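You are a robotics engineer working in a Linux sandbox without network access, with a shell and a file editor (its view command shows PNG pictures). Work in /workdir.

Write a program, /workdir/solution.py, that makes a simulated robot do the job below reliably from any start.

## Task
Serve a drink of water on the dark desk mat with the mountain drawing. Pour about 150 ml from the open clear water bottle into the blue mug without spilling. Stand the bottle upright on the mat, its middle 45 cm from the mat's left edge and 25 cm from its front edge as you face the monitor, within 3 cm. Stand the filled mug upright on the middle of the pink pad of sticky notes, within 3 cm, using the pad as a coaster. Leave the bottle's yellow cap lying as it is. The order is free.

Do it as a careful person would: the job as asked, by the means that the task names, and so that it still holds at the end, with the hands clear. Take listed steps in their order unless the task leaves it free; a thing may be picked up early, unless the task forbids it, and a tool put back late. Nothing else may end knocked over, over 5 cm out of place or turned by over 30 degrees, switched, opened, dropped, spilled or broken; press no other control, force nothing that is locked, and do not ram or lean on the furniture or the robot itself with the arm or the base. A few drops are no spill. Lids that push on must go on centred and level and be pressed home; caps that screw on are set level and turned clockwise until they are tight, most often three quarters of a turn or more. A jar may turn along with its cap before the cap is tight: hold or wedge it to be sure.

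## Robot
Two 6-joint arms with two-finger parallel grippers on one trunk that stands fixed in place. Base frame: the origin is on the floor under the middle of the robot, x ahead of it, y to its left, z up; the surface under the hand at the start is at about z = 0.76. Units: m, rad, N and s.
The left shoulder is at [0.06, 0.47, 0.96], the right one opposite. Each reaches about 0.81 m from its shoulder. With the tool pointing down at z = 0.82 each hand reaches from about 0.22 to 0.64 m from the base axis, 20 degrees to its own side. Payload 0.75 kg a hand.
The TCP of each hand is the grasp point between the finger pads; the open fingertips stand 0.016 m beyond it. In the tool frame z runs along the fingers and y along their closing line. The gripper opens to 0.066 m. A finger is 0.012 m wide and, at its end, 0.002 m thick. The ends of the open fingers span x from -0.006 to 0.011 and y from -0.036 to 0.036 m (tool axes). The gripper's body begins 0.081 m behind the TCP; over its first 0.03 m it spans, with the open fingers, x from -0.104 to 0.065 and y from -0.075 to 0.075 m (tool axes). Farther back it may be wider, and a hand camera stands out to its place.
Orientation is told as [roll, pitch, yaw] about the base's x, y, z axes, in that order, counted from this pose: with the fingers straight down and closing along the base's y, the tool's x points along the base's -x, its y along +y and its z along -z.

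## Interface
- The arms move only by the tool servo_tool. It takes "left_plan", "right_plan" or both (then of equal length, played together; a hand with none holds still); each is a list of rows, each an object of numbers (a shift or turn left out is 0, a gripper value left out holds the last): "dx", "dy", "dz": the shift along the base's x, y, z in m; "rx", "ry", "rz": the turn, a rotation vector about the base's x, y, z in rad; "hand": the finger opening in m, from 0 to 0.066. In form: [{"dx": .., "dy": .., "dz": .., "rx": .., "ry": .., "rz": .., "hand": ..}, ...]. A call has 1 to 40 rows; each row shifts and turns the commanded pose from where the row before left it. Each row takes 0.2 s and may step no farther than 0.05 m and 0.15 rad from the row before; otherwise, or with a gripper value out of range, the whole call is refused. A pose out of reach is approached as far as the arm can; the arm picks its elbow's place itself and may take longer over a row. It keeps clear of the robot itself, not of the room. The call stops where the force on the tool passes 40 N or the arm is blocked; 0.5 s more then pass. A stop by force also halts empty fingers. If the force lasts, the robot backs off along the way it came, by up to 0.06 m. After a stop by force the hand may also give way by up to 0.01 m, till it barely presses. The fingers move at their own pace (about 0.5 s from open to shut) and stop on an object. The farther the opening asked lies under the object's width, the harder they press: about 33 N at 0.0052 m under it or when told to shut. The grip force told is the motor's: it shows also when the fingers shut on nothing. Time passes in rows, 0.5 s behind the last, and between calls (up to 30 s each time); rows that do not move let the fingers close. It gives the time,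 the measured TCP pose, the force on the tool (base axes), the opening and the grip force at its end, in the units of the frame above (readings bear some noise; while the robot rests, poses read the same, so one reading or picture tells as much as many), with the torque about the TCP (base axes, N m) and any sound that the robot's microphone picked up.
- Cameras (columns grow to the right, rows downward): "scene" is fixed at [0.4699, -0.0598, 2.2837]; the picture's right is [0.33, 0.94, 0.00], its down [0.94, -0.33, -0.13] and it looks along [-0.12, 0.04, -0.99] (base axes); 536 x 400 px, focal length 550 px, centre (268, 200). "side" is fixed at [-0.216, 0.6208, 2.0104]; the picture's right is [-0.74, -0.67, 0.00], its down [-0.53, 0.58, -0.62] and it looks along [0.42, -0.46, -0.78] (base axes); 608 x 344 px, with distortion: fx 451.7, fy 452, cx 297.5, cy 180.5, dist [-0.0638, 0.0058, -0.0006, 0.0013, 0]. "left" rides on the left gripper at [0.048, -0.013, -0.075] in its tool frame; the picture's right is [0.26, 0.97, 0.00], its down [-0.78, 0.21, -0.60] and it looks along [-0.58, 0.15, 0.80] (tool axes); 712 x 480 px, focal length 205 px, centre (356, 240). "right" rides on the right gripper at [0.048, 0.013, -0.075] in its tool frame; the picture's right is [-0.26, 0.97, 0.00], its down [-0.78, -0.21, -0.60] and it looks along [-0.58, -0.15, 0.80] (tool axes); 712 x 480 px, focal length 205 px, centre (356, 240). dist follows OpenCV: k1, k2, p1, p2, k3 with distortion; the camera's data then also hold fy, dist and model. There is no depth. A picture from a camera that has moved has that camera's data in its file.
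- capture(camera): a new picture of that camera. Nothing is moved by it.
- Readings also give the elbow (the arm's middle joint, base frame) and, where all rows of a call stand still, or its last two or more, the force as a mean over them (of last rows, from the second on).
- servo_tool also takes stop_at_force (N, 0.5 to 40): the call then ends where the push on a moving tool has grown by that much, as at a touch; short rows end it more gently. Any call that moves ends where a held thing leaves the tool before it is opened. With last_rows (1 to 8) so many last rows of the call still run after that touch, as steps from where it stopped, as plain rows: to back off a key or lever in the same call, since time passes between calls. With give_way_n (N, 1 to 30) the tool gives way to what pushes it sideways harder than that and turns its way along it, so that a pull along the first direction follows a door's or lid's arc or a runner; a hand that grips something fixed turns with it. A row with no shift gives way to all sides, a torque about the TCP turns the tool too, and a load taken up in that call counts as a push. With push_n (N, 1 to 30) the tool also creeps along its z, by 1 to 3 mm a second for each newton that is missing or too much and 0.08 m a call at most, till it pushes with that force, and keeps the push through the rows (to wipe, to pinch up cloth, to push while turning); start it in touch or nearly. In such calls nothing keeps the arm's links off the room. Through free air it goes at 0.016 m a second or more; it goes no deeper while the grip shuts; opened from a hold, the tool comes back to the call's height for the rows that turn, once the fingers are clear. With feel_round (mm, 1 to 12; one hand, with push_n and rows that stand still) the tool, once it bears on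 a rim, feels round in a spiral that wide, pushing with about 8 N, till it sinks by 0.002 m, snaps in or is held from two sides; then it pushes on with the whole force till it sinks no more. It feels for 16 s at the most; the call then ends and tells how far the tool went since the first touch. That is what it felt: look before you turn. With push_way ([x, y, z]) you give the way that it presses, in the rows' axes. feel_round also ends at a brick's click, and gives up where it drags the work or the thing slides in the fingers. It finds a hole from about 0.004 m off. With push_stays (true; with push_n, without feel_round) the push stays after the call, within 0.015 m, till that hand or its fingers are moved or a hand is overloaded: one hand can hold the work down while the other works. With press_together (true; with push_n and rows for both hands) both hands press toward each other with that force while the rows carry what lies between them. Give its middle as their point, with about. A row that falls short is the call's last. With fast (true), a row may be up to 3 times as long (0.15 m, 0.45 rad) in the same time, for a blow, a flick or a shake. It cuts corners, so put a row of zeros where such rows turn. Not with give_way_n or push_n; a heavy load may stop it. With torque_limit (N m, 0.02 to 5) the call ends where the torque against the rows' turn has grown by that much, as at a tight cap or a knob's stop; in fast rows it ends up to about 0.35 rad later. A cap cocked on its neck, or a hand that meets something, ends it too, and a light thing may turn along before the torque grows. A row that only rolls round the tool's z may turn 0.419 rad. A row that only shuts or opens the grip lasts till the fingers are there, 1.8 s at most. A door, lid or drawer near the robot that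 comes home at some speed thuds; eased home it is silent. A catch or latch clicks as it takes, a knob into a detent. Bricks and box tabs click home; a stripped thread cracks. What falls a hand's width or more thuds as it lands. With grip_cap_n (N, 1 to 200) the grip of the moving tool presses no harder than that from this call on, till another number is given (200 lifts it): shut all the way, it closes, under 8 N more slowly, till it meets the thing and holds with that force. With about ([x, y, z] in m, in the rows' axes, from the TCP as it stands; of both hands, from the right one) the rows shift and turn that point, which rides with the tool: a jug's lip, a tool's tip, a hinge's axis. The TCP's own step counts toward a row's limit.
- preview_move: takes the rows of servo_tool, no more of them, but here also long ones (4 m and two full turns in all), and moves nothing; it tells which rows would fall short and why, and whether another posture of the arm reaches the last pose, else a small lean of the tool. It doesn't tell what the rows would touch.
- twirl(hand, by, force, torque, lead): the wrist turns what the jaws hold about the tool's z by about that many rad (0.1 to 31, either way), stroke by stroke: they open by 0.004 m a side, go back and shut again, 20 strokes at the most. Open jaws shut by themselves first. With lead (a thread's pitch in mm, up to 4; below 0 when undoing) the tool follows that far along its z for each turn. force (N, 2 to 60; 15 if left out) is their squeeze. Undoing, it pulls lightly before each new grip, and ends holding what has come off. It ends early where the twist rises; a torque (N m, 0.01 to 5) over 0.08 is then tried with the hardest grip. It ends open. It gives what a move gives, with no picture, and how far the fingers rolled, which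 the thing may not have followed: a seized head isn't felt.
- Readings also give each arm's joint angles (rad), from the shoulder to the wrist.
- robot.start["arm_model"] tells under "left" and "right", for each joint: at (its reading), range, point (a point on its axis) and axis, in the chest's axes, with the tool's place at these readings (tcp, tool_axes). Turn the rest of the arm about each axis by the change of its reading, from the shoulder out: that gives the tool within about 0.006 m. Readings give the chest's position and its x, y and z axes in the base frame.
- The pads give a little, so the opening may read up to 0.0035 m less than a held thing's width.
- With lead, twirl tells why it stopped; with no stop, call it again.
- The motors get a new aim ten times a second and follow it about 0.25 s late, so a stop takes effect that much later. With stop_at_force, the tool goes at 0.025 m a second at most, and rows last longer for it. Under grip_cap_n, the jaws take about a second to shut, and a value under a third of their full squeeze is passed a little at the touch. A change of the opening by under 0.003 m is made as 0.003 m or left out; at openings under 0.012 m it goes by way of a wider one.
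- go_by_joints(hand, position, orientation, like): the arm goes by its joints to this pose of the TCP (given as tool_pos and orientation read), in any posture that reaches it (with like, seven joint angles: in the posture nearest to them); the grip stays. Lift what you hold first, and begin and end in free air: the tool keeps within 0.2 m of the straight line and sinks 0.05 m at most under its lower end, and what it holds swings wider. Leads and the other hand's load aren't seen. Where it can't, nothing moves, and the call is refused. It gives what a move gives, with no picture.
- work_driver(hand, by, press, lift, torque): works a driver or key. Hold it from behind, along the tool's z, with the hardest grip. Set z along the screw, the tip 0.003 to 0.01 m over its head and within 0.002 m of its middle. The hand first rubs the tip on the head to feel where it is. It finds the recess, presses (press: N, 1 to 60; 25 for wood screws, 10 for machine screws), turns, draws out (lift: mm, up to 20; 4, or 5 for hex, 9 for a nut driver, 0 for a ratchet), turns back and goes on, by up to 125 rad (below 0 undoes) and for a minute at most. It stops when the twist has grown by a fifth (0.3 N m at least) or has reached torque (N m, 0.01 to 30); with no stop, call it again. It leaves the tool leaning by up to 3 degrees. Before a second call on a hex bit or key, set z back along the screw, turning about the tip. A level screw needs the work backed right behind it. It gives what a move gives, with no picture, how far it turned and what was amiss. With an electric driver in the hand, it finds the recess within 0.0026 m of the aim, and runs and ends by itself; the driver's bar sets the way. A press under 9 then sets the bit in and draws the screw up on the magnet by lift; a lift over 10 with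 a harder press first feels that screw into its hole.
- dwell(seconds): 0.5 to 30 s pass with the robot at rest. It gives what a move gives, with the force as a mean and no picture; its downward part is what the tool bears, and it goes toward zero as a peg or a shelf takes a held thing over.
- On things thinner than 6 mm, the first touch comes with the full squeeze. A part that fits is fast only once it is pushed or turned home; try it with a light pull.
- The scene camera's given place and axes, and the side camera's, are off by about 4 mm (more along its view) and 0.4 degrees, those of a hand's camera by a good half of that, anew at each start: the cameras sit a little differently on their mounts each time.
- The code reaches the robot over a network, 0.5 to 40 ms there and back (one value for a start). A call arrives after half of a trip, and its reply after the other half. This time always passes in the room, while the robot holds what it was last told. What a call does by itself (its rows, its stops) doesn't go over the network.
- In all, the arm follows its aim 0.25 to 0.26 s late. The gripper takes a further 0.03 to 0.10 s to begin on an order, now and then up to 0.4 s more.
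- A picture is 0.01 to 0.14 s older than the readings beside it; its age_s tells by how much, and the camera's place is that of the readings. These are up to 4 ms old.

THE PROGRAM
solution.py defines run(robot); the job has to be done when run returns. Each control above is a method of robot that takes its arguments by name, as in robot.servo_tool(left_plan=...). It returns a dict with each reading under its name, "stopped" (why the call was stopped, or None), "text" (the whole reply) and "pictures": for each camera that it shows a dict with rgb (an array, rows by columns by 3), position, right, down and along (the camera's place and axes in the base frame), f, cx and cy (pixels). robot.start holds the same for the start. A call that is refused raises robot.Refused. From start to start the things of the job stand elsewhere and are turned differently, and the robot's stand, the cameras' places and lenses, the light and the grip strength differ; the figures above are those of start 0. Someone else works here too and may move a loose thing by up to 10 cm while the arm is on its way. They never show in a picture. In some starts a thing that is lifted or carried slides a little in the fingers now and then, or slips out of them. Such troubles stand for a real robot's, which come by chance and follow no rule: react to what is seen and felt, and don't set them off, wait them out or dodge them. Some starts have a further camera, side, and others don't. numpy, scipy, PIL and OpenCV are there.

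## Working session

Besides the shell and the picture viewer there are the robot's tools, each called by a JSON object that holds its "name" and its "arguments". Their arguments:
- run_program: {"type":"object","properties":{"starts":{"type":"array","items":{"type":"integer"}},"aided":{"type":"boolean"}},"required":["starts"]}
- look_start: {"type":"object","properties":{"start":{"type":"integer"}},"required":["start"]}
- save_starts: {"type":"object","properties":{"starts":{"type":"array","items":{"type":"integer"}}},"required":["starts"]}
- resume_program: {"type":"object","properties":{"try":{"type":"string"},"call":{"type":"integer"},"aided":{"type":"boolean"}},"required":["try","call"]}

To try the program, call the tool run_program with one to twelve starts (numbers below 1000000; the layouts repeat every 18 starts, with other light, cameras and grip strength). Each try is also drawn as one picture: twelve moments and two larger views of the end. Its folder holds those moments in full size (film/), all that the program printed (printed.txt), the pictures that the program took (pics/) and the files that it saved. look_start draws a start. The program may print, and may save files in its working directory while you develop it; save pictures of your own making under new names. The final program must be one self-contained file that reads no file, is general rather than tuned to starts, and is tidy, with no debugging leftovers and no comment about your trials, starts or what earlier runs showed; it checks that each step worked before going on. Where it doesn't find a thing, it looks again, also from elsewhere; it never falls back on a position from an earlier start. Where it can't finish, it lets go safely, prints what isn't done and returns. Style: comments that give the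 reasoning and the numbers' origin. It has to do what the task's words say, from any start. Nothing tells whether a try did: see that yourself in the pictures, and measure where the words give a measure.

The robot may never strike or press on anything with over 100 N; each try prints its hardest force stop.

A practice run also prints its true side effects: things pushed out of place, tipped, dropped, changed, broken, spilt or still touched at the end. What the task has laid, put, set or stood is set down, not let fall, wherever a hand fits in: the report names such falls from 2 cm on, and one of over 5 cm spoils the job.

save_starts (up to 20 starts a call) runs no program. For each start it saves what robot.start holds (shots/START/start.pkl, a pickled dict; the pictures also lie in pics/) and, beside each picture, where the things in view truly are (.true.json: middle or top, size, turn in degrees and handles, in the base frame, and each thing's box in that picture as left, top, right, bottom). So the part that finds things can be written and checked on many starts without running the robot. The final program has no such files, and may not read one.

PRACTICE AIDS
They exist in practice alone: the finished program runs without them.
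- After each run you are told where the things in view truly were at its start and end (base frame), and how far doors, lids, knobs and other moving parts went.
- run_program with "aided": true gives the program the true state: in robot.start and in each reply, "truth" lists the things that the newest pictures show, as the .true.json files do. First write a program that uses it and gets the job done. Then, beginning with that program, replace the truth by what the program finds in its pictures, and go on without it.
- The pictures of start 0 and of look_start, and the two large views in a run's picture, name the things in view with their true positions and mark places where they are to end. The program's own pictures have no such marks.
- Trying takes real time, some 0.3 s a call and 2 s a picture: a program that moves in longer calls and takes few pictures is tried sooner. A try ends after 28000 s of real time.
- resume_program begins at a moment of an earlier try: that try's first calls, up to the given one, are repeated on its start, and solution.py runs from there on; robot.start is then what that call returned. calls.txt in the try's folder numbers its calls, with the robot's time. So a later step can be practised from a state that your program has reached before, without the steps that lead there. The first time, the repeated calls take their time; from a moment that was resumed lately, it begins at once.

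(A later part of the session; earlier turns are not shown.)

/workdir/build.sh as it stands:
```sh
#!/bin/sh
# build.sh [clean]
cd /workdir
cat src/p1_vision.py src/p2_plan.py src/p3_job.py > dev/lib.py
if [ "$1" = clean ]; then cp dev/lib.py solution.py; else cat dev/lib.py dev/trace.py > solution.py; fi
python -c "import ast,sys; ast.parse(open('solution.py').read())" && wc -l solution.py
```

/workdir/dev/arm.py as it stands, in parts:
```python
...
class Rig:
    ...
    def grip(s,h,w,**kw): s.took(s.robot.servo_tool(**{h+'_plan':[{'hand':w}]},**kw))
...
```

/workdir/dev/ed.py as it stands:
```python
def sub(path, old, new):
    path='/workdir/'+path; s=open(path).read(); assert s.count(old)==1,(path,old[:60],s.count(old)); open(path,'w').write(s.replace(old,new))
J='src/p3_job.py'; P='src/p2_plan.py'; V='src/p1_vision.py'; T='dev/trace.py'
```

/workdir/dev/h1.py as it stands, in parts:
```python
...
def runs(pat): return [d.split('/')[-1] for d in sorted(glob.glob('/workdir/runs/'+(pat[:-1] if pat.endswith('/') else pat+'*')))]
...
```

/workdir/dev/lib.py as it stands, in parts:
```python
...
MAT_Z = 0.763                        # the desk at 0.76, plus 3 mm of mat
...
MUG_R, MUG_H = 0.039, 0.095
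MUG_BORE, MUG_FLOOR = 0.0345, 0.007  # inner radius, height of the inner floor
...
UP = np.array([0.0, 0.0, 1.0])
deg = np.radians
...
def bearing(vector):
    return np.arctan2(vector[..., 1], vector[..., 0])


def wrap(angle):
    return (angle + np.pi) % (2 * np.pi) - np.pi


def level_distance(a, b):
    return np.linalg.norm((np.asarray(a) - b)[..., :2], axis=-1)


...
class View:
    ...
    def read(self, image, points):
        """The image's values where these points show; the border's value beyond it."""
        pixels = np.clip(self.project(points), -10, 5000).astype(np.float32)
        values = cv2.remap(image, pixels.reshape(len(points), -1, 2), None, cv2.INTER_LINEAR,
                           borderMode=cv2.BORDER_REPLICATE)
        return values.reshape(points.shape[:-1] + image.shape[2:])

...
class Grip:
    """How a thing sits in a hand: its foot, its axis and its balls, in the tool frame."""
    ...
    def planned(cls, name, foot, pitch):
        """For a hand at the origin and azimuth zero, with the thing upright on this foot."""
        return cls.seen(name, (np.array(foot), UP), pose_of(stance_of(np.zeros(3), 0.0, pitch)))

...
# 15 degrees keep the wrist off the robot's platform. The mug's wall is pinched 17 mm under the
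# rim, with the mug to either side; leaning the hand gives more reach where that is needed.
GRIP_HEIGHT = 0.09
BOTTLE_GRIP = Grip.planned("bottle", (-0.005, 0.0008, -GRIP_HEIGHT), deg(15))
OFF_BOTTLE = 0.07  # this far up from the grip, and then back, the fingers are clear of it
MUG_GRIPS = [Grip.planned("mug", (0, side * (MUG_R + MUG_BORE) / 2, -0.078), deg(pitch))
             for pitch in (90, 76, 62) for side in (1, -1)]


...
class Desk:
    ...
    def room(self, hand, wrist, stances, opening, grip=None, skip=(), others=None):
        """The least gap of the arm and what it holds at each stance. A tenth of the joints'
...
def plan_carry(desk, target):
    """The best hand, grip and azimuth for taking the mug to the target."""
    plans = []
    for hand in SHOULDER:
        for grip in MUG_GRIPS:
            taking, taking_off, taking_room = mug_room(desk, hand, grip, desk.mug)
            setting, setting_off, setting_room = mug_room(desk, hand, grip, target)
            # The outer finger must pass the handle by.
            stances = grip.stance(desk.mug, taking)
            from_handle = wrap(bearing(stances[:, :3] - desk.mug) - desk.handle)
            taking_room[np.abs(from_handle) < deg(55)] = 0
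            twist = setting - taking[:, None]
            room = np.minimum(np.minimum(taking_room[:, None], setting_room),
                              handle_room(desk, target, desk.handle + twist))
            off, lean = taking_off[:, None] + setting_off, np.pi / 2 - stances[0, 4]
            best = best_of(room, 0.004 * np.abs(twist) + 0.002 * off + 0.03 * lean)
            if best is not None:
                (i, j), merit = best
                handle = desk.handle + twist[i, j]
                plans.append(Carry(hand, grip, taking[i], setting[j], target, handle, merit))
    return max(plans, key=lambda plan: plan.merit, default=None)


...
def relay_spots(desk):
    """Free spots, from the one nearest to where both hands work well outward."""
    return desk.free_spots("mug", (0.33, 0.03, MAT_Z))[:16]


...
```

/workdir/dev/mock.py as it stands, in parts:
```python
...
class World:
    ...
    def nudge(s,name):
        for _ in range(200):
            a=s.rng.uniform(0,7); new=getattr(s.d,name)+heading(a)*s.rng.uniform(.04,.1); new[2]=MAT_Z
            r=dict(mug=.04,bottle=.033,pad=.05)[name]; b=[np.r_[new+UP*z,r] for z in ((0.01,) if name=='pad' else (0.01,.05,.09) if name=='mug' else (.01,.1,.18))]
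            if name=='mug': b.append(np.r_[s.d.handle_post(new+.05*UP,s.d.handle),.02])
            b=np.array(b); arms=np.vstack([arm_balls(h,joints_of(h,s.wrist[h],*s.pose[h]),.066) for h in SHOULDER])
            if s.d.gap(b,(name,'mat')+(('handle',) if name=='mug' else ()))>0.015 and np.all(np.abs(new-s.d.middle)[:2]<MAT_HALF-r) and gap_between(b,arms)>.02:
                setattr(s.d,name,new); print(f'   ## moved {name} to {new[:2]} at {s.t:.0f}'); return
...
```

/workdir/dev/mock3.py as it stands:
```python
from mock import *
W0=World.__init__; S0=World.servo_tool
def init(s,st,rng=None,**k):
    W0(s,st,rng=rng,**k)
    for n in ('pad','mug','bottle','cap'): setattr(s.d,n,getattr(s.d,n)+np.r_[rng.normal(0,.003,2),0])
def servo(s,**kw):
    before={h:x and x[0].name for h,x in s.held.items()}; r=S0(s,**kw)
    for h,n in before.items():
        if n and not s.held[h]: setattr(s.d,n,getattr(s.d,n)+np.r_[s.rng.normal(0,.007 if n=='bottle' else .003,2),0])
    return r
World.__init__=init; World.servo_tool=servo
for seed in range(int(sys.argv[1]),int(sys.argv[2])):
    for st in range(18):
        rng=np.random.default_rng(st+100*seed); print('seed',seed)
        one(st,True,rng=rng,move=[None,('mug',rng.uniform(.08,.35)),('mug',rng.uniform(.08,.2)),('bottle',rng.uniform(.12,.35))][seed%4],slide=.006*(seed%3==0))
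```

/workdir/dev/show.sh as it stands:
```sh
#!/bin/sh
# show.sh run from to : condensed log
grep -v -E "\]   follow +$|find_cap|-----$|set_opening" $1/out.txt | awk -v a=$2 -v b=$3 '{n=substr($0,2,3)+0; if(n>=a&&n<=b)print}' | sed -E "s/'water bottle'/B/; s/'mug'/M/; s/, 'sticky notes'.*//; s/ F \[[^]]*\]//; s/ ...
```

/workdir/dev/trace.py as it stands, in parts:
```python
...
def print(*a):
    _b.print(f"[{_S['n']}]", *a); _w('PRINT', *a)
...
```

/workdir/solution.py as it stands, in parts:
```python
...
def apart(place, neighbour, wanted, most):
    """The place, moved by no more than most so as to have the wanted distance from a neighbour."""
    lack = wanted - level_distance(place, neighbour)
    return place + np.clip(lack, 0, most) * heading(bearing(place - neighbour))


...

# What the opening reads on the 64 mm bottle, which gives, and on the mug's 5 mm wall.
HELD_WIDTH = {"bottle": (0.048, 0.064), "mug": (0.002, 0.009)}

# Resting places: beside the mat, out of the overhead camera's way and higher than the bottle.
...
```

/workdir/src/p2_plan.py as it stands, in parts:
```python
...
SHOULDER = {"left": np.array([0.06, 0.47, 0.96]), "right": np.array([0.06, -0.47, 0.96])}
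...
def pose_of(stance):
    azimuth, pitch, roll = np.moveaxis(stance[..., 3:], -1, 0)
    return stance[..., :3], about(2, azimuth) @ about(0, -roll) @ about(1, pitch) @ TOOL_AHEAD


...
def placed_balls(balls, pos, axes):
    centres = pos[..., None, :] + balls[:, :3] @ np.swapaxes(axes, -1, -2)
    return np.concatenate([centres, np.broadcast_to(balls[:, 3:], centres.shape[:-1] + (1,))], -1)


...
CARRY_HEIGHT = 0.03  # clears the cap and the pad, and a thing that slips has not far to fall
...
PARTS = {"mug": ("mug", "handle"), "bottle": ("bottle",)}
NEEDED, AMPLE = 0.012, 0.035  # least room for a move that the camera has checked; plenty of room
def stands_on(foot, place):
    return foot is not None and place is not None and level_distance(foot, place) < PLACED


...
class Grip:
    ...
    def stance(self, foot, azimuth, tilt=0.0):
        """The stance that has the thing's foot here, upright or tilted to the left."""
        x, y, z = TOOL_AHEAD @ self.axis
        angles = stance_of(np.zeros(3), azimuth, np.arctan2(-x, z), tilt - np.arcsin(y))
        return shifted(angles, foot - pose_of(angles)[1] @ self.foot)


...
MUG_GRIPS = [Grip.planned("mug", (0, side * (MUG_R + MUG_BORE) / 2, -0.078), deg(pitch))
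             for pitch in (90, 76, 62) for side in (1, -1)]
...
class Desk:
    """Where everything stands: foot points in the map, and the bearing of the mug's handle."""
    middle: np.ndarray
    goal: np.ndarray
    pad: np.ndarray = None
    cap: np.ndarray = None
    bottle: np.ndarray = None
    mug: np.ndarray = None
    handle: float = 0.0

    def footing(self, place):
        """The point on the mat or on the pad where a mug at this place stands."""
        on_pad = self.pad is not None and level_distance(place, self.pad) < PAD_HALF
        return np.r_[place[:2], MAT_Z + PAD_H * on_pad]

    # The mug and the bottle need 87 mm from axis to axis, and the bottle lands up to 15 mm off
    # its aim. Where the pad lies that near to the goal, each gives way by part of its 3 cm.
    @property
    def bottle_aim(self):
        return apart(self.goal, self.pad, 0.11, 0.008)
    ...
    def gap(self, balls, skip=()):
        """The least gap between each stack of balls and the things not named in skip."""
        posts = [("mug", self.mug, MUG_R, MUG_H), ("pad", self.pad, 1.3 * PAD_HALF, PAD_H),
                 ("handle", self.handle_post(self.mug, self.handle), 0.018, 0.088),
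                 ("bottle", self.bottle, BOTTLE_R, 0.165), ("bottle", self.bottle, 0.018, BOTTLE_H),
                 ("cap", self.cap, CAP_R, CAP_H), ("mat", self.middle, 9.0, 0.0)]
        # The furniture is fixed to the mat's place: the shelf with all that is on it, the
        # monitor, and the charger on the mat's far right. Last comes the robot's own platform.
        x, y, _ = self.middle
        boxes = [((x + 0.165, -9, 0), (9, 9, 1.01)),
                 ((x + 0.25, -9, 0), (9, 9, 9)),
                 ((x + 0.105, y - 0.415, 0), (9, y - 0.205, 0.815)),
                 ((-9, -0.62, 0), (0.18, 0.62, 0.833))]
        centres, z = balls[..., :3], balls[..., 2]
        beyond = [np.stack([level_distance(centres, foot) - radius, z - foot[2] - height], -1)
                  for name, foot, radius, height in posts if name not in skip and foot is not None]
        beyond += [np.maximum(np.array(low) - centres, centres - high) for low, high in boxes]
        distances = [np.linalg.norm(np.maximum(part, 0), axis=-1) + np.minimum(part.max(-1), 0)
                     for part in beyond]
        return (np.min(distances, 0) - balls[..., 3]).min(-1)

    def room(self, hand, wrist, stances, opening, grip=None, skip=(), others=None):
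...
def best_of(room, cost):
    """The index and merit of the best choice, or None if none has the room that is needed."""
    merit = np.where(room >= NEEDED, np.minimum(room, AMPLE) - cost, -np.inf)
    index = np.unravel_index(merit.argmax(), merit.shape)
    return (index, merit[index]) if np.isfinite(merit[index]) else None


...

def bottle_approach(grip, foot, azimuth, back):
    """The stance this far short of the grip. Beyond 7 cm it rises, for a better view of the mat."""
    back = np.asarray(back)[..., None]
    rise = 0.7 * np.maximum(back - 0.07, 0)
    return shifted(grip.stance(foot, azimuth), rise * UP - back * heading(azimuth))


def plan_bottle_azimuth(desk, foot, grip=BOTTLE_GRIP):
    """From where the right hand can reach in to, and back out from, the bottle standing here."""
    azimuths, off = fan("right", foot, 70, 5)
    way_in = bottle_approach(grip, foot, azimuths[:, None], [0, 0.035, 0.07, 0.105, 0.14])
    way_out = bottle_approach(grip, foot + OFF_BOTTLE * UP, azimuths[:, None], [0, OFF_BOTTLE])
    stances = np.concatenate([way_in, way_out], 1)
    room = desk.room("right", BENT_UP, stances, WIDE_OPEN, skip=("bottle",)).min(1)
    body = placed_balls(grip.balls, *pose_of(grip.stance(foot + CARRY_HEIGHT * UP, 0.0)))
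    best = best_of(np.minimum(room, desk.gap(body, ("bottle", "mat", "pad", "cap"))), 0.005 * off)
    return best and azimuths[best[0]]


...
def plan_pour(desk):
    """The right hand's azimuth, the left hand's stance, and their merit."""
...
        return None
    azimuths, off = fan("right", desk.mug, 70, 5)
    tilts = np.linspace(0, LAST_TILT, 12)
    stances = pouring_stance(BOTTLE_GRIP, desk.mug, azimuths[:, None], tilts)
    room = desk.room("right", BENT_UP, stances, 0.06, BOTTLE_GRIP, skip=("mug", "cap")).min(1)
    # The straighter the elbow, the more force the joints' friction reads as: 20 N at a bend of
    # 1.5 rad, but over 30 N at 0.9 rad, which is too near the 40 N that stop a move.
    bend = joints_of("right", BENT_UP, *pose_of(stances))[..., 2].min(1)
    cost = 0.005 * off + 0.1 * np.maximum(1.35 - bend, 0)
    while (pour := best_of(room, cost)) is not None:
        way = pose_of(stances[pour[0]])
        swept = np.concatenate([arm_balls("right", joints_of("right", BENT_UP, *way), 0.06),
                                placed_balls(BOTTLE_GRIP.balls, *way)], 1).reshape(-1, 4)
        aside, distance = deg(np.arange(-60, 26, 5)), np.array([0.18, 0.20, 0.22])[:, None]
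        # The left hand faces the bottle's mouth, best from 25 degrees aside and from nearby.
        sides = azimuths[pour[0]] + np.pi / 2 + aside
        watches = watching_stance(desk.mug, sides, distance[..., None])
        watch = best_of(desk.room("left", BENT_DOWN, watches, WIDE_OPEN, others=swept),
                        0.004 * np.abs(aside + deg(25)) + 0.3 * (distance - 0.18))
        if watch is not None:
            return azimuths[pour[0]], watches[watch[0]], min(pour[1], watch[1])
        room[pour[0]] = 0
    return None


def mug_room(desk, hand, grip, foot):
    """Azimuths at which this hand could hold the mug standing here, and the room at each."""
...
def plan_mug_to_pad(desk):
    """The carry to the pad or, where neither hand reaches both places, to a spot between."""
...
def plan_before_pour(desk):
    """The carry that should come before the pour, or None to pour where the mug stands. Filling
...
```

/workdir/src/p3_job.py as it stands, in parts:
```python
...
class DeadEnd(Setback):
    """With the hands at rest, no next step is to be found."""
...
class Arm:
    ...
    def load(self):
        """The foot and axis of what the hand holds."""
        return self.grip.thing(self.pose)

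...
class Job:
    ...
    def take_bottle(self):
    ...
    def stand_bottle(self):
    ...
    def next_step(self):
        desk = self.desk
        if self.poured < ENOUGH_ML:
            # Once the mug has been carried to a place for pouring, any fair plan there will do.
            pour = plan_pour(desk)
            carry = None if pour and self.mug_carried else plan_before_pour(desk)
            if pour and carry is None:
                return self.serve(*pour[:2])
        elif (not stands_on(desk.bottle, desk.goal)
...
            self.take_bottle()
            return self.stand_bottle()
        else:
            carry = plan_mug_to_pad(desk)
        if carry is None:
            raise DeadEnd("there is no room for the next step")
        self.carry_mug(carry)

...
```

```bash
cd /workdir; python - <<'E'
import sys; sys.path.insert(0,'dev')
from ed import *
sub(P,'''def bottle_approach(grip, foot, azimuth, back):
''','''def standing_room(desk, grip, foot):
    """The room for the thing itself, just above this foot. Where it stands already, it fits."""
    if level_distance(foot, getattr(desk, grip.name)) < 0.001:
        return AMPLE
    body = placed_balls(grip.balls, *pose_of(grip.stance(foot + CARRY_HEIGHT * UP, 0.0)))
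    return desk.gap(body, PARTS[grip.name] + ("mat", "pad", "cap"))


def bottle_approach(grip, foot, azimuth, back):
''')
sub(P,'''    body = placed_balls(grip.balls, *pose_of(grip.stance(foot + CARRY_HEIGHT * UP, 0.0)))
    best = best_of(np.minimum(room, desk.gap(body, ("bottle", "mat", "pad", "cap"))), 0.005 * off)
    return best and azimuths[best[0]]
''','''    best = best_of(np.minimum(room, standing_room(desk, grip, foot)), 0.005 * off)
    return best and azimuths[best[0]]


def bottle_can_go(desk):
    """Whether the bottle can be both taken where it is and stood on its place."""
    places = desk.bottle, desk.bottle_aim
    return all(plan_bottle_azimuth(desk, foot) is not None for foot in places)
''')
sub(P,'''    if any(plan_bottle_azimuth(desk, foot) is None for foot in (desk.bottle, desk.bottle_aim)):
''','''    if not bottle_can_go(desk):
''')
sub(P,'''    body = placed_balls(grip.balls, *pose_of(grip.stance(foot + CARRY_HEIGHT * UP, 0.0)))
    return azimuths, off, np.minimum(room, desk.gap(body, ("mug", "handle", "mat", "pad", "cap")))
''','''    return azimuths, off, np.minimum(room, standing_room(desk, grip, foot))
''')
sub(P,'''    handle: float = 0.0

''','''    handle: float = 0.0
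    squeeze: float = 0.0  # how much of the NEEDED room is given up, where there is no other way

''')
sub(P,'''        return (np.min(distances, 0) - balls[..., 3]).min(-1)
''','''        return (np.min(distances, 0) - balls[..., 3]).min(-1) + self.squeeze
''')
sub(J,'''        elif (not stands_on(desk.bottle, desk.goal)
              and plan_bottle_azimuth(desk, desk.bottle_aim) is not None):
            self.take_bottle()
            return self.stand_bottle()
        else:
            carry = plan_mug_to_pad(desk)
        if carry is None:
            raise DeadEnd("there is no room for the next step")
''','''        elif not stands_on(desk.bottle, desk.goal) and bottle_can_go(desk):
            self.take_bottle()
            return self.stand_bottle()
        else:
            carry = None if stands_on(desk.mug, desk.pad) else plan_mug_to_pad(desk)
        if carry is None:
            desk.squeeze += NEEDED / 3
            raise DeadEnd("there is no room for the next step")
''')
E
./build.sh; cd dev; cat > t2.py <<'E'
from mock import *
w=World(2,rng=np.random.default_rng(0)); d=w.d; d.mug=np.array([.533,-.008,MAT_Z])
for sq in (0,.004,.008):
    d.squeeze=sq; p=plan_before_pour(d); print(sq,p and (p.hand,p.target,p.merit), plan_pour(d))
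    for hand in SHOULDER:
        print(hand,[round(mug_room(d,hand,g,d.mug)[2].max()*1000) for g in MUG_GRIPS])
E
python t2.py; sed -i 's/for st in range(18):/for st in list(map(int,sys.argv[3:])) or range(18):/' mock3.py; python mock3.py 1 2 12 | cut -c1-300; python mock3.py 13 14 2 4 | cut -c1-400
```

```text
1820 solution.py
0 None None
left [-45, -45, -45, -45, -1, -1]
right [-45, -45, -45, -45, -21, -13]
0.004 None None
left [-45, -45, -45, -45, -1, -1]
right [-45, -45, -45, -45, -19, -9]
0.008 None None
left [-45, -45, -45, -45, -1, -1]
right [-45, -45, -45, -45, -15, -5]
seed 1
12 OK  lm rb ml 153 fill 264 t 163 calls 95 pics 91 gap (0.008, 'right@78') jm 0.28 off 6/12/8 bend 2.05 cpu 2
seed 13
       ## moved mug to [ 0.533 -0.008] at 12 | The mug now stands at [ 0.533 -0.008]. | Setback: the mug is not where it was. | Setback: there is no room for the next step. | Setback: there is no room for the next step. | Setback: there is no room for the next step. | Not done: pour the drink; stand the bottle on its place; stand the mug on the pad | 
2 BAD  ml 0 fill 385 t 21 calls 6 pics 13 gap (0.076, 'left@14') jm 0.47 off 86/184/180 bend 0.00 cpu 3
seed 13
       ## moved mug to [0.364 0.245] at 13 | Setback: the mug is not where it was. | The mug now stands at [0.364 0.245]. | The mug holds 150 ml. | The bottle now stands at [ 0.449 -0.039]. | Setback: there is no room for the next step. | Setback: there is no room for the next step. | Setback: there is no room for the next step. | Not done: stand the bottle on its place | 
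4 BAD lm rb ml 150 fill 268 t 168 calls 96 pics 94 gap (0.012, 'right@107') jm 0.31 off 21/3/18 bend 2.17 cpu 3
```

```bash
cd /workdir/dev; cat > t3.py <<'E'
from mock import *
import lib
extra=[Grip.planned("mug", (0, side * (MUG_R + MUG_BORE) / 2, -0.078), deg(50)) for side in (1,-1)]
base=list(lib.MUG_GRIPS)
for st in map(int,sys.argv[1:]):
    bad=[];n=0;bad2=[]
    for k in range(40):
        w=World(st,rng=np.random.default_rng(k))
        with contextlib.redirect_stdout(io.StringIO()): w.nudge('mug')
        d=w.d; n+=1
        def feasible():
            for sq in (0,.008):
                d.squeeze=sq
                if plan_carry(d,d.mug_aim) or any(plan_carry(d,s) for s in relay_spots(d)): return True
        lib.MUG_GRIPS[:]=base
        if not feasible():
            bad.append(d.mug[:2].round(3).tolist()); lib.MUG_GRIPS[:]=base+extra
            if not feasible(): bad2.append(d.mug[:2].round(3).tolist())
    print(st,len(bad),len(bad2),'of',n,'mat x %.2f'%d.middle[0],bad[:5],bad2[:5],flush=True)
E
python t3.py 0 1 2 3 4 5 6 7 8 > /tmp/a1.txt 2>&1 & python t3.py 9 10 11 12 13 14 15 16 17 > /tmp/a2.txt 2>&1; wait; cat /tmp/a1.txt /tmp/a2.txt; cd ..; grep -h "The mug now" runs/0*/printed.txt | sed 's/.*at //' | tr '\n' ' '
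```

```text
0 0 0 of 40 mat x 0.41 [] []
1 0 0 of 40 mat x 0.41 [] []
2 2 0 of 40 mat x 0.46 [[0.541, 0.001], [0.557, 0.024]] []
3 0 0 of 40 mat x 0.41 [] []
4 0 0 of 40 mat x 0.41 [] []
5 0 0 of 40 mat x 0.41 [] []
6 0 0 of 40 mat x 0.41 [] []
7 0 0 of 40 mat x 0.41 [] []
8 0 0 of 40 mat x 0.41 [] []
9 0 0 of 40 mat x 0.41 [] []
10 0 0 of 40 mat x 0.41 [] []
11 0 0 of 40 mat x 0.41 [] []
12 0 0 of 40 mat x 0.41 [] []
13 0 0 of 40 mat x 0.41 [] []
14 0 0 of 40 mat x 0.46 [] []
15 0 0 of 40 mat x 0.41 [] []
16 0 0 of 40 mat x 0.41 [] []
17 0 0 of 40 mat x 0.41 [] []
[ 0.4 -0.1]. [ 0.4 -0. ]. [0.4 0.1]. [0.453 0.168]. [0.509 0.033]. [0.352 0.15 ]. [0.353 0.134]. [0.512 0.069]. [0.324 0.34 ]. [0.5 0.1]. [0.4 0.3]. 
```

```bash
cd /workdir; python - <<'E'
import sys; sys.path.insert(0,'dev')
from ed import *
sub(P,'''# rim, with the mug to either side; leaning the hand gives more reach where that is needed.
''','''# rim, with the mug to either side. Leaning the hand gives more reach, but the flat fingers then
# lie across the wall's curve, so each pitch comes with a cost, in m of room.
''')
sub(P,'''MUG_GRIPS = [Grip.planned("mug", (0, side * (MUG_R + MUG_BORE) / 2, -0.078), deg(pitch))
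             for pitch in (90, 76, 62) for side in (1, -1)]
''','''MUG_GRIPS = [(Grip.planned("mug", (0, side * (MUG_R + MUG_BORE) / 2, -0.078), deg(pitch)), cost)
             for pitch, cost in ((90, 0.0), (76, 0.007), (62, 0.015), (50, 0.04))
             for side in (1, -1)]
''')
sub(P,'''        for grip in MUG_GRIPS:
''','''        for grip, cost in MUG_GRIPS:
''')
sub(P,'''            stances = grip.stance(desk.mug, taking)
            from_handle = wrap(bearing(stances[:, :3] - desk.mug) - desk.handle)
''','''            from_handle = wrap(bearing(grip.stance(np.zeros(3), taking)) - desk.handle)
''')
sub(P,'''            off, lean = taking_off[:, None] + setting_off, np.pi / 2 - stances[0, 4]
            best = best_of(room, 0.004 * np.abs(twist) + 0.002 * off + 0.03 * lean)
''','''            off = taking_off[:, None] + setting_off
            best = best_of(room, cost + 0.004 * np.abs(twist) + 0.002 * off)
''')
E
./build.sh; sed -i 's/((90, 0.0), (76, 0.007), (62, 0.015), (50, 0.04))/((90, 0.03), (76, 0.03), (62, 0.03), (50, 0.0))/' solution.py; cp solution.py /tmp/forced.py; cd dev; cat > t4.py <<'E'
from mock import *
import lib
lib.MUG_GRIPS[:]=[(g,0.03 if c<.04 else 0.) for g,c in lib.MUG_GRIPS]
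for st in range(18):
    d=World(st,rng=np.random.default_rng(0)).d; p=plan_before_pour(d); print(st,p and (p.hand,round(np.degrees(p.grip.stance(np.zeros(3),0.)[4])),int(np.sign(p.grip.foot[1]))),end='; ')
E
python t4.py
```

```text
1821 solution.py
0 ('left', 50, -1); 1 ('left', 50, -1); 2 ('left', 50, 1); 3 ('left', 50, -1); 4 ('left', 50, -1); 5 ('right', 50, 1); 6 ('left', 50, -1); 7 ('left', 50, 1); 8 None; 9 ('right', 50, 1); 10 None; 11 ('left', 50, 1); 12 ('left', 50, -1); 13 ('left', 50, -1); 14 ('left', 50, 1); 15 None; 16 None; 17 ('left', 50, -1); 
```

{"name": "run_program", "arguments": {"starts": [1028,1031,1033,1037], "aided": true}}

```text
start 1028: the program ran to its end; ended at 306 s after 255 calls; force stops 0; side effects: none; picture: runs/012_start1028/film.png
truly, at the start (base frame, m): water bottle middle [0.472, -0.081, 0.87], turned 12.0 degrees; mug middle [0.469, 0.087, 0.811], turned 90.0 degrees; desk mat top [0.42, 0.01, 0.763], turned -90.0 degrees; sticky notes middle [0.357, 0.04, 0.768], turned -163.0 degrees; lid middle [0.4, -0.23, 0.77], turned -90.0 degrees; headphone amplifier power switch middle [0.635, -0.167, 0.94], turned to -0.0 degrees (shut 0.0, open 34.0); headphone level knob middle [0.634, -0.216, 0.942], turned to 0.0 degrees (shut 0.0, open 270.0); desk mat middle [0.46, -0.005, 0.762], turned -90.0 degrees; computer power button middle [0.639, -0.335, 0.979], slid to -0.0 (shut 0.0, open 0.002); amplifier volume knob middle [0.641, 0.282, 0.902], turned to 0.0 degrees (shut 0.0, open 270.0); watch puck middle [0.595, -0.276, 0.793], turned to 0.0 degrees (shut 0.0, open 88.0); headphone amplifier middle [0.72, -0.187, 0.94], turned -90.0 degrees; amplifier valve middle [0.72, 0.246, 0.966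], turned -90.0 degrees; audio converter middle [0.721, -0.183, 0.897], turned -90.0 degrees; remote control middle [0.678, 0.194, 0.826], turned -90.0 degrees; remote control middle [0.678, -0.054, 0.826], turned -90.0 degrees
truly, at the end (base frame, m): water bottle middle [0.513, -0.003, 0.87], turned 34.0 degrees; mug middle [0.359, 0.048, 0.821], turned 77.0 degrees; desk mat top [0.42, 0.01, 0.763], turned -90.0 degrees; sticky notes middle [0.357, 0.039, 0.768], turned -163.0 degrees; mini computer middle [0.736, -0.397, 0.961], turned -91.0 degrees
truly, parts that move: headphone amplifier power switch turns from 0 (shut) to 34 (open) degrees: -0 at the start, -0 to -0 on the way, -0 at the end; headphone level knob turns from 0 (shut) to 270 (open) degrees: 0 at the start, 0 to 0 on the way, 0 at the end; computer power button slides from 0 (shut) to 2 (open) mm: -0 at the start, -0 to -0 on the way, -0 at the end; amplifier volume knob turns from 0 (shut) to 270 (open) degrees: 0 at the start, 0 to 0 on the way, 0 at the end; watch puck turns from 0 (shut) to 88 (open) degrees: 0 at the start, 0 to 0 on the way, 0 at the end; amplifier power switch turns from 0 (shut) to 34 (open) degrees: -0 at the start, -0 to -0 on the way, -0 at the end; amplifier gain switch turns from 0 (shut) to 34 (open) degrees: -0 at the start, -0 to -0 on the way, -0 at the end; mute button slides from 0 (shut) to 2 (open) mm: -0 at the start, -0 to -0 on the way, -0 at the end
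[18] Setback: the mug is not in the left hand.
[34] Setback: the mug is not in the left hand.
[49] Setback: the mug is not in the left hand.
[66] Setback: the mug is not in the left hand.
[82] Setback: the mug is not in the left hand.
[94] Setback: the mug is not where it was.
[95] The mug now stands at [0.5 0. ].
[239] The mug holds 149 ml.
[255] Done: the drink is served.
bottle-goal [1.  0.6 0. ] mug-pad [-1.6 -9.5 10. ]

start 1031: the program ran to its end; ended at 331 s after 249 calls; force stops 0; side effects: none; picture: runs/012_start1031/film.png
truly, at the start (base frame, m): water bottle middle [0.447, -0.249, 0.87], turned 123.0 degrees; mug middle [0.433, 0.039, 0.811], turned 90.0 degrees; desk mat top [0.37, -0.14, 0.763], turned -90.0 degrees; sticky notes middle [0.271, -0.089, 0.768], turned 48.0 degrees; headphone level knob middle [0.584, -0.366, 0.942], turned to 0.0 degrees (shut 0.0, open 270.0); desk mat middle [0.41, -0.155, 0.762], turned -90.0 degrees; input button middle [0.591, -0.366, 0.898], slid to -0.0 (shut 0.0, open 0.002); lid middle [0.35, -0.38, 0.77], turned -90.0 degrees; headphone amplifier middle [0.67, -0.337, 0.94], turned -90.0 degrees; amplifier volume knob middle [0.591, 0.132, 0.902], turned to 0.0 degrees (shut 0.0, open 270.0); remote control middle [0.628, -0.204, 0.826], turned -90.0 degrees; audio converter middle [0.671, -0.333, 0.897], turned -90.0 degrees; organiser tray middle [0.646, -0.196, 0.825], turned -90.0 degrees; monitor screen middle [0.689, -0.07, 1.184], turned to -0.0 degrees (shut 0.0, open 14.0); watch puck middle [0.545, -0.426, 0.793], turned to 0.0 degrees (shut 0.0, open 88.0); game controller middle [0.695, -0.092, 0.918], turned -84.0 degrees
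truly, at the end (base frame, m): water bottle middle [0.447, -0.249, 0.87], turned 123.0 degrees; mug middle [0.381, 0.046, 0.811], turned 97.0 degrees; desk mat top [0.37, -0.14, 0.763], turned -90.0 degrees; sticky notes middle [0.271, -0.089, 0.768], turned 48.0 degrees; computer power button middle [0.589, -0.485, 0.979], slid to -0.0 (shut 0.0, open 0.002); lid middle [0.35, -0.38, 0.77], turned -90.0 degrees; headphone level knob middle [0.584, -0.366, 0.942], turned to 0.0 degrees (shut 0.0, open 270.0); watch puck middle [0.545, -0.426, 0.793], turned to 0.0 degrees (shut 0.0, open 88.0); wireless charger middle [0.569, -0.462, 0.77], turned -89.0 degrees
truly, parts that move: headphone level knob turns from 0 (shut) to 270 (open) degrees: 0 at the start, 0 to 0 on the way, 0 at the end; input button slides from 0 (shut) to 2 (open) mm: -0 at the start, -0 to -0 on the way, -0 at the end; amplifier volume knob turns from 0 (shut) to 270 (open) degrees: 0 at the start, 0 to 0 on the way, 0 at the end; monitor screen turns from 0 (shut) to 14 (open) degrees: -0 at the start, -0 to -0 on the way, -0 at the end; watch puck turns from 0 (shut) to 88 (open) degrees: 0 at the start, 0 to 0 on the way, 0 at the end; computer power button slides from 0 (shut) to 2 (open) mm: -0 at the start, -0 to -0 on the way, -0 at the end; amplifier gain switch turns from 0 (shut) to 34 (open) degrees: -0 at the start, -0 to -0 on the way, -0 at the end; amplifier power switch turns from 0 (shut) to 34 (open) degrees: -0 at the start, -0 to -0 on the way, -0 at the end
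[17] Setback: the mug is not in the left hand.
[32] Setback: the mug is not in the right hand.
[46] Setback: the mug is not in the right hand.
[56] Setback: the mug is not where it was.
[57] The mug now stands at [0.4 0. ].
[69] Setback: the mug is not in the right hand.
[84] Setback: the mug is not in the right hand.
[101] Setback: the mug is not in the right hand.
[118] Setback: the mug is not in the right hand.
[134] Setback: the mug is not in the right hand.
[149] Setback: the mug is not in the right hand.
[163] Setback: the mug is not in the right hand.
[177] Setback: the mug is not in the right hand.
[195] Setback: the mug is not in the right hand.
[211] Setback: the mug is not in the right hand.
[225] Setback: the mug is not in the right hand.
[243] Setback: the mug is not in the right hand.
[249] Not done: pour the drink; stand the bottle on its place; stand the mug on the pad
bottle-goal [-13.  -93.6   0. ] mug-pad [111.8 117.5   0. ]

start 1033: the program ran to its end; ended at 294 s after 246 calls; force stops 0; side effects: none; picture: runs/012_start1033/film.png
truly, at the start (base frame, m): water bottle middle [0.513, -0.109, 0.87], turned 20.0 degrees; mug middle [0.331, 0.159, 0.811], turned 90.0 degrees; desk mat top [0.37, 0.06, 0.763], turned -90.0 degrees; sticky notes middle [0.297, -0.006, 0.768], turned -79.0 degrees; speaker middle [0.728, -0.731, 1.058], turned -117.0 degrees; amplifier volume knob middle [0.591, 0.332, 0.902], turned to 0.0 degrees (shut 0.0, open 270.0); desk mat middle [0.411, 0.046, 0.762], turned -90.0 degrees; monitor screen middle [0.689, 0.13, 1.184], turned to -0.0 degrees (shut 0.0, open 14.0); amplifier valve middle [0.67, 0.296, 0.966], turned -90.0 degrees; speaker stand middle [0.726, -0.727, 0.838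], turned -117.0 degrees; remote control middle [0.628, 0.244, 0.826], turned -90.0 degrees; portable drive middle [0.682, 0.228, 0.895], turned -90.0 degrees; lens cover middle [0.639, 0.146, 1.4], turned to -0.0 degrees (shut 0.0, open 150.0)
truly, at the end (base frame, m): water bottle middle [0.513, -0.109, 0.87], turned 20.0 degrees; mug middle [0.344, 0.194, 0.811], turned 54.0 degrees; desk mat top [0.37, 0.06, 0.763], turned -90.0 degrees; sticky notes middle [0.297, -0.006, 0.768], turned -79.0 degrees; amplifier volume knob middle [0.591, 0.332, 0.902], turned to 0.0 degrees (shut 0.0, open 270.0)
truly, parts that move: amplifier volume knob turns from 0 (shut) to 270 (open) degrees: 0 at the start, 0 to 0 on the way, 0 at the end; monitor screen turns from 0 (shut) to 14 (open) degrees: -0 at the start, -0 to -0 on the way, -0 at the end; lens cover turns from 0 (shut) to 150 (open) degrees: -0 at the start, -0 to -0 on the way, -0 at the end; screen standby button slides from 0 (shut) to 2 (open) mm: -0 at the start, -0 to -0 on the way, -0 at the end; mute button slides from 0 (shut) to 2 (open) mm: -0 at the start, -0 to -0 on the way, -0 at the end; amplifier gain switch turns from 0 (shut) to 34 (open) degrees: -0 at the start, -0 to -0 on the way, -0 at the end; amplifier power switch turns from 0 (shut) to 34 (open) degrees: -0 at the start, -0 to -0 on the way, -0 at the end
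[17] Setback: the mug is not in the left hand.
[32] Setback: the mug is not in the left hand.
[48] Setback: the mug is not in the left hand.
[62] Setback: the mug is not in the left hand.
[77] Setback: the mug is not in the left hand.
[92] Setback: the mug is not in the left hand.
[107] Setback: the mug is not in the left hand.
[124] Setback: the mug is not in the left hand.
[138] Setback: the mug is not in the left hand.
[153] Setback: the mug is not in the left hand.
[167] Setback: the mug is not in the left hand.
[181] Setback: the mug is not in the left hand.
[196] Setback: the mug is not in the left hand.
[211] Setback: the mug is not in the left hand.
[225] Setback: the mug is not in the left hand.
[240] Setback: the mug is not in the left hand.
[246] Not done: pour the drink; stand the bottle on its place; stand the mug on the pad
bottle-goal [  53.  -153.7    0. ] mug-pad [ 33.1 182.2   0. ]

start 1037: the program ran to its end; ended at 257 s after 238 calls; force stops 0; side effects: none; picture: runs/012_start1037/film.png
truly, at the start (base frame, m): water bottle middle [0.478, 0.016, 0.87], turned -145.0 degrees; mug middle [0.424, 0.363, 0.811], turned 90.0 degrees; desk mat top [0.37, 0.06, 0.763], turned -90.0 degrees; sticky notes middle [0.286, -0.087, 0.768], turned 74.0 degrees; amplifier volume knob middle [0.591, 0.332, 0.902], turned to 0.0 degrees (shut 0.0, open 270.0); mini computer middle [0.686, -0.347, 0.961], turned -91.0 degrees; drive dock middle [0.686, -0.348, 0.894], turned -91.0 degrees; previous track key middle [0.628, -0.375, 0.785], slid to -0.0 (shut 0.0, open 0.003); amplifier valve middle [0.67, 0.296, 0.966], turned -90.0 degrees; media keypad middle [0.636, -0.399, 0.768], turned -89.0 degrees; headphone level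 knob middle [0.584, -0.166, 0.942], turned to 0.0 degrees (shut 0.0, open 270.0); wireless charger middle [0.569, -0.262, 0.77], turned -89.0 degrees; watch puck middle [0.545, -0.226, 0.793], turned to 0.0 degrees (shut 0.0, open 88.0); headphones middle [0.766, -0.508, 0.992], turned 4.0 degrees; valve amplifier middle [0.677, 0.358, 0.906], turned -90.0 degrees; lid middle [0.35, -0.18, 0.77], turned -90.0 degrees
truly, at the end (base frame, m): water bottle middle [0.478, 0.016, 0.87], turned -145.0 degrees; mug middle [0.365, 0.449, 0.811], turned 111.0 degrees; desk mat top [0.37, 0.06, 0.763], turned -90.0 degrees; sticky notes middle [0.286, -0.087, 0.768], turned 74.0 degrees; amplifier volume knob middle [0.591, 0.332, 0.902], turned to 0.0 degrees (shut 0.0, open 270.0)
truly, parts that move: amplifier volume knob turns from 0 (shut) to 270 (open) degrees: 0 at the start, 0 to 0 on the way, 0 at the end; previous track key slides from 0 (shut) to 3 (open) mm: -0 at the start, -0 to -0 on the way, -0 at the end; headphone level knob turns from 0 (shut) to 270 (open) degrees: 0 at the start, 0 to 0 on the way, 0 at the end; watch puck turns from 0 (shut) to 88 (open) degrees: 0 at the start, 0 to 0 on the way, 0 at the end; screen standby button slides from 0 (shut) to 2 (open) mm: -0 at the start, -0 to -0 on the way, -0 at the end; monitor turntable turns from 0 (shut) to 6 (open) degrees: 0 at the start, 0 to 0 on the way, 0 at the end; laptop lid turns from 0 (shut) to 125 (open) degrees: 0 at the start, 0 to 0 on the way, 0 at the end; monitor screen turns from 0 (shut) to 14 (open) degrees: -0 at the start, -0 to -0 on the way, -0 at the end
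[14] Setback: the mug is not where it was.
[27] Setback: the mug is not in the left hand.
[41] Setback: the mug is not in the left hand.
[55] Setback: the mug is not in the left hand.
[69] Setback: the mug is not in the left hand.
[83] Setback: the mug is not in the left hand.
[97] Setback: the mug is not in the left hand.
[111] Setback: the mug is not in the left hand.
[126] Setback: the mug is not in the left hand.
[140] Setback: the mug is not in the left hand.
[154] Setback: the mug is not in the left hand.
[168] Setback: the mug is not in the left hand.
[182] Setback: the mug is not in the left hand.
[196] Setback: the mug is not in the left hand.
[210] Setback: the mug is not in the left hand.
[224] Setback: the mug is not in the left hand.
[238] Not done: pour the drink; stand the bottle on its place; stand the mug on the pad
bottle-goal [ 15.  -27.6   0. ] mug-pad [ 84.6 518.4   0. ]
```

```bash
cd /workdir/dev; cat > t5.py <<'E'
from h1 import *
import collections
for pat in ('012','011','009','008'):
  out=collections.defaultdict(list)
  for run in runs(pat):
    d='/workdir/runs/'+run; L=pickle.load(open(d+'/log.pkl','rb')); txt=open(d+'/out.txt').read()
    cm=[(int(a),float(b)) for a,b in re.findall(r'\[ *(\d+) +[\d.]+\] carry_mug \w+ pitch ([\d.]+)',txt)]
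    for i,e in enumerate(L):
        if e['kind']=='servo_tool':
            (k,rows),=e['kw'].items(); h=k[:-5]
            if rows==[{'hand':0.0}] and e['r'][h+'_gripper_width']<.04:
                ws=[x['r'][h+'_gripper_width'] for x in L[i:] if x['kind']=='servo_tool'][:3]
                p=[b for a,b in cm if a<=e['n']][-1]; out[p].append('/'.join('%.1f'%(w*1000) for w in ws if w<.02))
  for p in sorted(out): print(pat,p,' '.join(out[p]))
E
python t5.py; ../dev/show.sh ../runs/012_start1033 11 18 2>/dev/null | cut -c1-200 || true; cd ..; dev/show.sh runs/012_start1028 96 135 | grep -E "carry_mug|take|check_load|fit_mug|truth" | cut -c1-200 | head -30
```

```text
012 50.0 9.0 9.0 9.5 9.2 9.7 8.8/7.7/7.7 9.2 9.4 9.4 9.5 9.5 9.5 9.7 9.5 9.7 9.5 9.7 9.9 9.2 9.4 9.5 9.4 9.0 9.0 9.0 9.4 9.0 9.0 9.0 9.4 9.4 9.7 9.0 9.4 9.0 9.0 9.0 9.1 9.1 9.3 9.3 9.1 9.3 9.3 9.3 9.3 9.3 9.3 9.7 9.3 9.3 9.5
011 62.0 7.3/6.7/6.7 6.4/6.4/6.4 7.5/7.0/6.9
011 76.0 4.8/4.4/4.4 5.1/4.9/4.9 5.4/5.0/5.0
011 90.0 3.7/3.7/3.7 3.5/3.5/3.8 3.5/3.5/3.5 3.5/3.5/3.5 5.0/5.0/5.0
009 62.0 6.5/6.1/4.8 6.5/6.5/6.5 7.0/7.0/7.0 6.8/6.5/5.0 6.5/5.3/5.3 7.4/5.5/5.5
009 76.0 5.4/5.4/5.3 5.2/4.9/4.9
009 90.0 4.8/4.8/4.8 4.6/4.6/4.6 3.8/3.8/3.8 4.2/4.2/4.2 4.4/4.4/4.4 5.0/4.8/4.8 5.3/5.0/5.0 4.3/3.6/3.6 4.3/4.3/4.3 3.6/6.6/3.6
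008 62.0 6.5/6.1/6.1 7.0/7.0/7.0 5.7/5.7/5.7 7.0/7.0/7.0 6.9/6.3/5.9
008 76.0 4.7/4.7/4.7
008 90.0 5.1/4.8/4.8 4.7/4.7/7.6 3.6/3.6/3.6 3.9/3.9/3.9 4.8/4.8/4.8 4.8/4.6/4.6 4.2/4.0/4.0 5.0/5.0/5.0 4.1/4.1/4.1
[ 11 14.1] move left to [362.8 137.6 931. ] err(tool) [ 2.2 -1. 2.6] rot [ 0.3 -0.1 -0.1] w 0.0300 sl [ 2. 16. 7. 5. 5. 5.] 
[ 12 14.1] truth {B: ([513, -109, 870], 0), M: ([331, 159, 811], 0)
[ 12 14.1] locate span 3 [-0.1 2.5 1.6] [ 0.4 -0.3 0.3] (0.6s)
[ 12 14.1] correct left offs [-1. 0.3 0.3 3.3 0.4 1.4] q [-31.7 66.5 98.5 -52.1 48.9 91.8] 
[ 12 14.1] find_mug [326.2 139.4 763. ] q 1.16 
[ 12 14.1] fit_rim [325.7 140.7 763. ] q 0.68 
[ 12 14.1] fit_rim [325.7 140.7 763. ] q 0.68 
[ 13 16.1] move left to [362.3 136.9 876. ] err(tool) [-0.7 0.8 -1.4] rot [-0.2 -0.1 0. ] w 0.0300 sl [ 2. 16. 7. 5. 5. 5.] 
[ 14 16.1] truth {B: ([513, -109, 870], 0), M: ([331, 159, 811], 0)
[ 14 16.1] locate span 3 [ 0.9 -1.2 -0.3] [-0.1 0.2 -0.3] (0.5s)
[ 14 16.1] correct left offs [-1. -0. -0.1 3.3 0.7 1.4] q [-31.9 60.4 101.2 -59.4 43.3 102. ] 
[ 14 16.1] find_mug [324.2 139.4 763. ] q 0.89 
[ 14 16.1] fit_rim [325.4 139.2 763. ] q 0.64 
[ 14 16.1] fit_rim [325.4 139.2 763. ] q 0.63 
[ 15 17.7] move left to [362. 135.4 841. ] err(tool) [-2.6 -1.2 -1.4] rot [-0. -0.2 -0.1] w 0.0300 sl [ 2. 16. 7. 5. 5. 5.] 
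[ 16 18.4] move left to [362. 135.4 841. ] err(tool) [-2.1 -0.1 -1.8] rot [-0.2 -0.3 -0.1] w 0.0304 sl [ 2. 16. 7. 5. 5. 5.] 
[ 17 19.4] PRINT Setback: the mug is not in the left hand.
[ 18 19.4] truth {B: ([513, -109, 870], 0), M: ([335, 162, 812], 3)
[ 18 19.4] find_pad [295. -2.1 763. ] q 0.78 
[ 18 19.4] find_mug [330.4 144.8 763. ] q 0.45 
[ 18 19.4] fit_rim [329. 145.4 763. ] q 0.47 
[ 18 19.4] find_bottle [ 510.4 -109.2 763. ] q 0.29 
[ 98 130.8] truth {B: ([472, -81, 870], 0), M: ([530, 27, 811], 0)
[ 98 130.8] carry_mug left pitch 50.0 side 1.0 az -88.6->-99.4 to [362.3 48.4 773. ] merit 31.1
[100 134.8] truth {B: ([472, -81, 870], 0), M: ([530, 27, 811], 0)
[101 134.8] truth {B: ([472, -81, 870], 0), M: ([530, 27, 811], 0)
[103 137.6] truth {B: ([472, -81, 870], 0), M: ([530, 27, 811], 0)
[105 139.5] truth {B: ([472, -81, 870], 0), M: ([530, 27, 811], 0)
[108 142.8] take left width 0.0088 foot(tool) [49.4 35.1 62.8] 
[110 144.2] truth {B: ([472, -81, 870], 0), M: ([524, 34, 812], 8)
[110 144.2] fit_mug foot [529. 17.7 769.6] dlabel [-1. 9.4 2. ] lean [0.7 8. ] q 0.88 (0.3s)
[110 144.2] fit_mug foot [529. 17.8 769.6] dlabel [-0.7 9. 15. ] lean [0.7 8. ] q 0.88 (0.3s)
[110 144.2] fit_mug foot [529.6 12.8 737.1] dlabel [-1.2 2.8 -2.5] lean [-0.3 7.6] q 0.39 (0.3s)
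[110 144.2] check_load mug height 77.8 axis(tool) [-28.7 -0.9 -49.6] loose False foot [529. 17.8 769.6] tilt 8.1 (1.4s)
[111 144.2] truth {B: ([472, -81, 870], 0), M: ([523, 34, 812], 9)
[114 149.3] truth {B: ([472, -81, 870], 0), M: ([440, 39, 849], 2)
[115 149.3] truth {B: ([472, -81, 870], 0), M: ([439, 40, 849], 2)
[115 149.3] fit_mug foot [442.5 30.2 803.3] dlabel [ 1.4 0.3 -1.6] lean [2.1 0.5] q 0.80 (0.3s)
[115 149.3] fit_mug foot [442.5 30.2 803.2] dlabel [ 1.4 0.2 11.4] lean [2.1 0.5] q 0.80 (0.3s)
[115 149.3] fit_mug foot [441.3 14.7 777.5] dlabel [ 1. -1.1 -0.6] lean [2.5 9.6] q 0.39 (0.3s)
[115 149.3] check_load mug height 78.2 axis(tool) [-27.9 0.9 -50. ] loose False foot [442.5 30.2 803.3] tilt 2.1 (1.4s)
[117 152.9] truth {B: ([472, -81, 870], 0), M: ([360, 51, 855], 0)
[118 152.9] truth {B: ([472, -81, 870], 0), M: ([360, 51, 855], 0)
[118 152.9] fit_mug foot [361.9 41.9 810. ] dlabel [-1.4 1.4 1.5] lean [-0.3 1.8] q 0.80 (0.3s)
[118 152.9] fit_mug foot [361.7 39.7 804.4] dlabel [-1.6 -6.2 9. ] lean [-0.3 -1.7] q 0.61 (0.3s)
[118 152.9] fit_mug foot [360.3 23.3 784.4] dlabel [-1.1 -1.4 2. ] lean [ 0.8 11.6] q 0.44 (0.3s)
[118 152.9] check_load mug height 76.9 axis(tool) [-27. 0.3 -50.5] loose False foot [361.9 41.9 810. ] tilt 1.8 (1.5s)
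[127 162.5] truth {B: ([472, -81, 870], 0), M: ([359, 48, 821], 0)
[129 167] truth {B: ([472, -81, 870], 0), M: ([359, 48, 821], 0)
[132 171.8] truth {B: ([472, -81, 870], 0), M: ([359, 48, 821], 0)
[133 171.8] truth {B: ([472, -81, 870], 0), M: ([359, 48, 821], 0)
[135 174.8] truth {B: ([472, -81, 870], 0), M: ([359, 48, 821], 0)
```

```bash
cd /workdir; python - <<'E'
import sys; sys.path.insert(0,'dev')
from ed import *
sub(J,'''# What the opening reads on the 64 mm bottle, which gives, and on the mug's 5 mm wall.
HELD_WIDTH = {"bottle": (0.048, 0.064), "mug": (0.002, 0.009)}
''','''# What the opening reads on the 64 mm bottle, which gives, and on the mug's 5 mm wall, whose
# curve holds leaning fingers up to 10 mm apart.
HELD_WIDTH = {"bottle": (0.048, 0.064), "mug": (0.002, 0.014)}
''')
E
./build.sh; sed -i 's/((90, 0.0), (76, 0.007), (62, 0.015), (50, 0.04))/((90, 0.03), (76, 0.03), (62, 0.03), (50, 0.0))/' solution.py
```

```text
1822 solution.py
```

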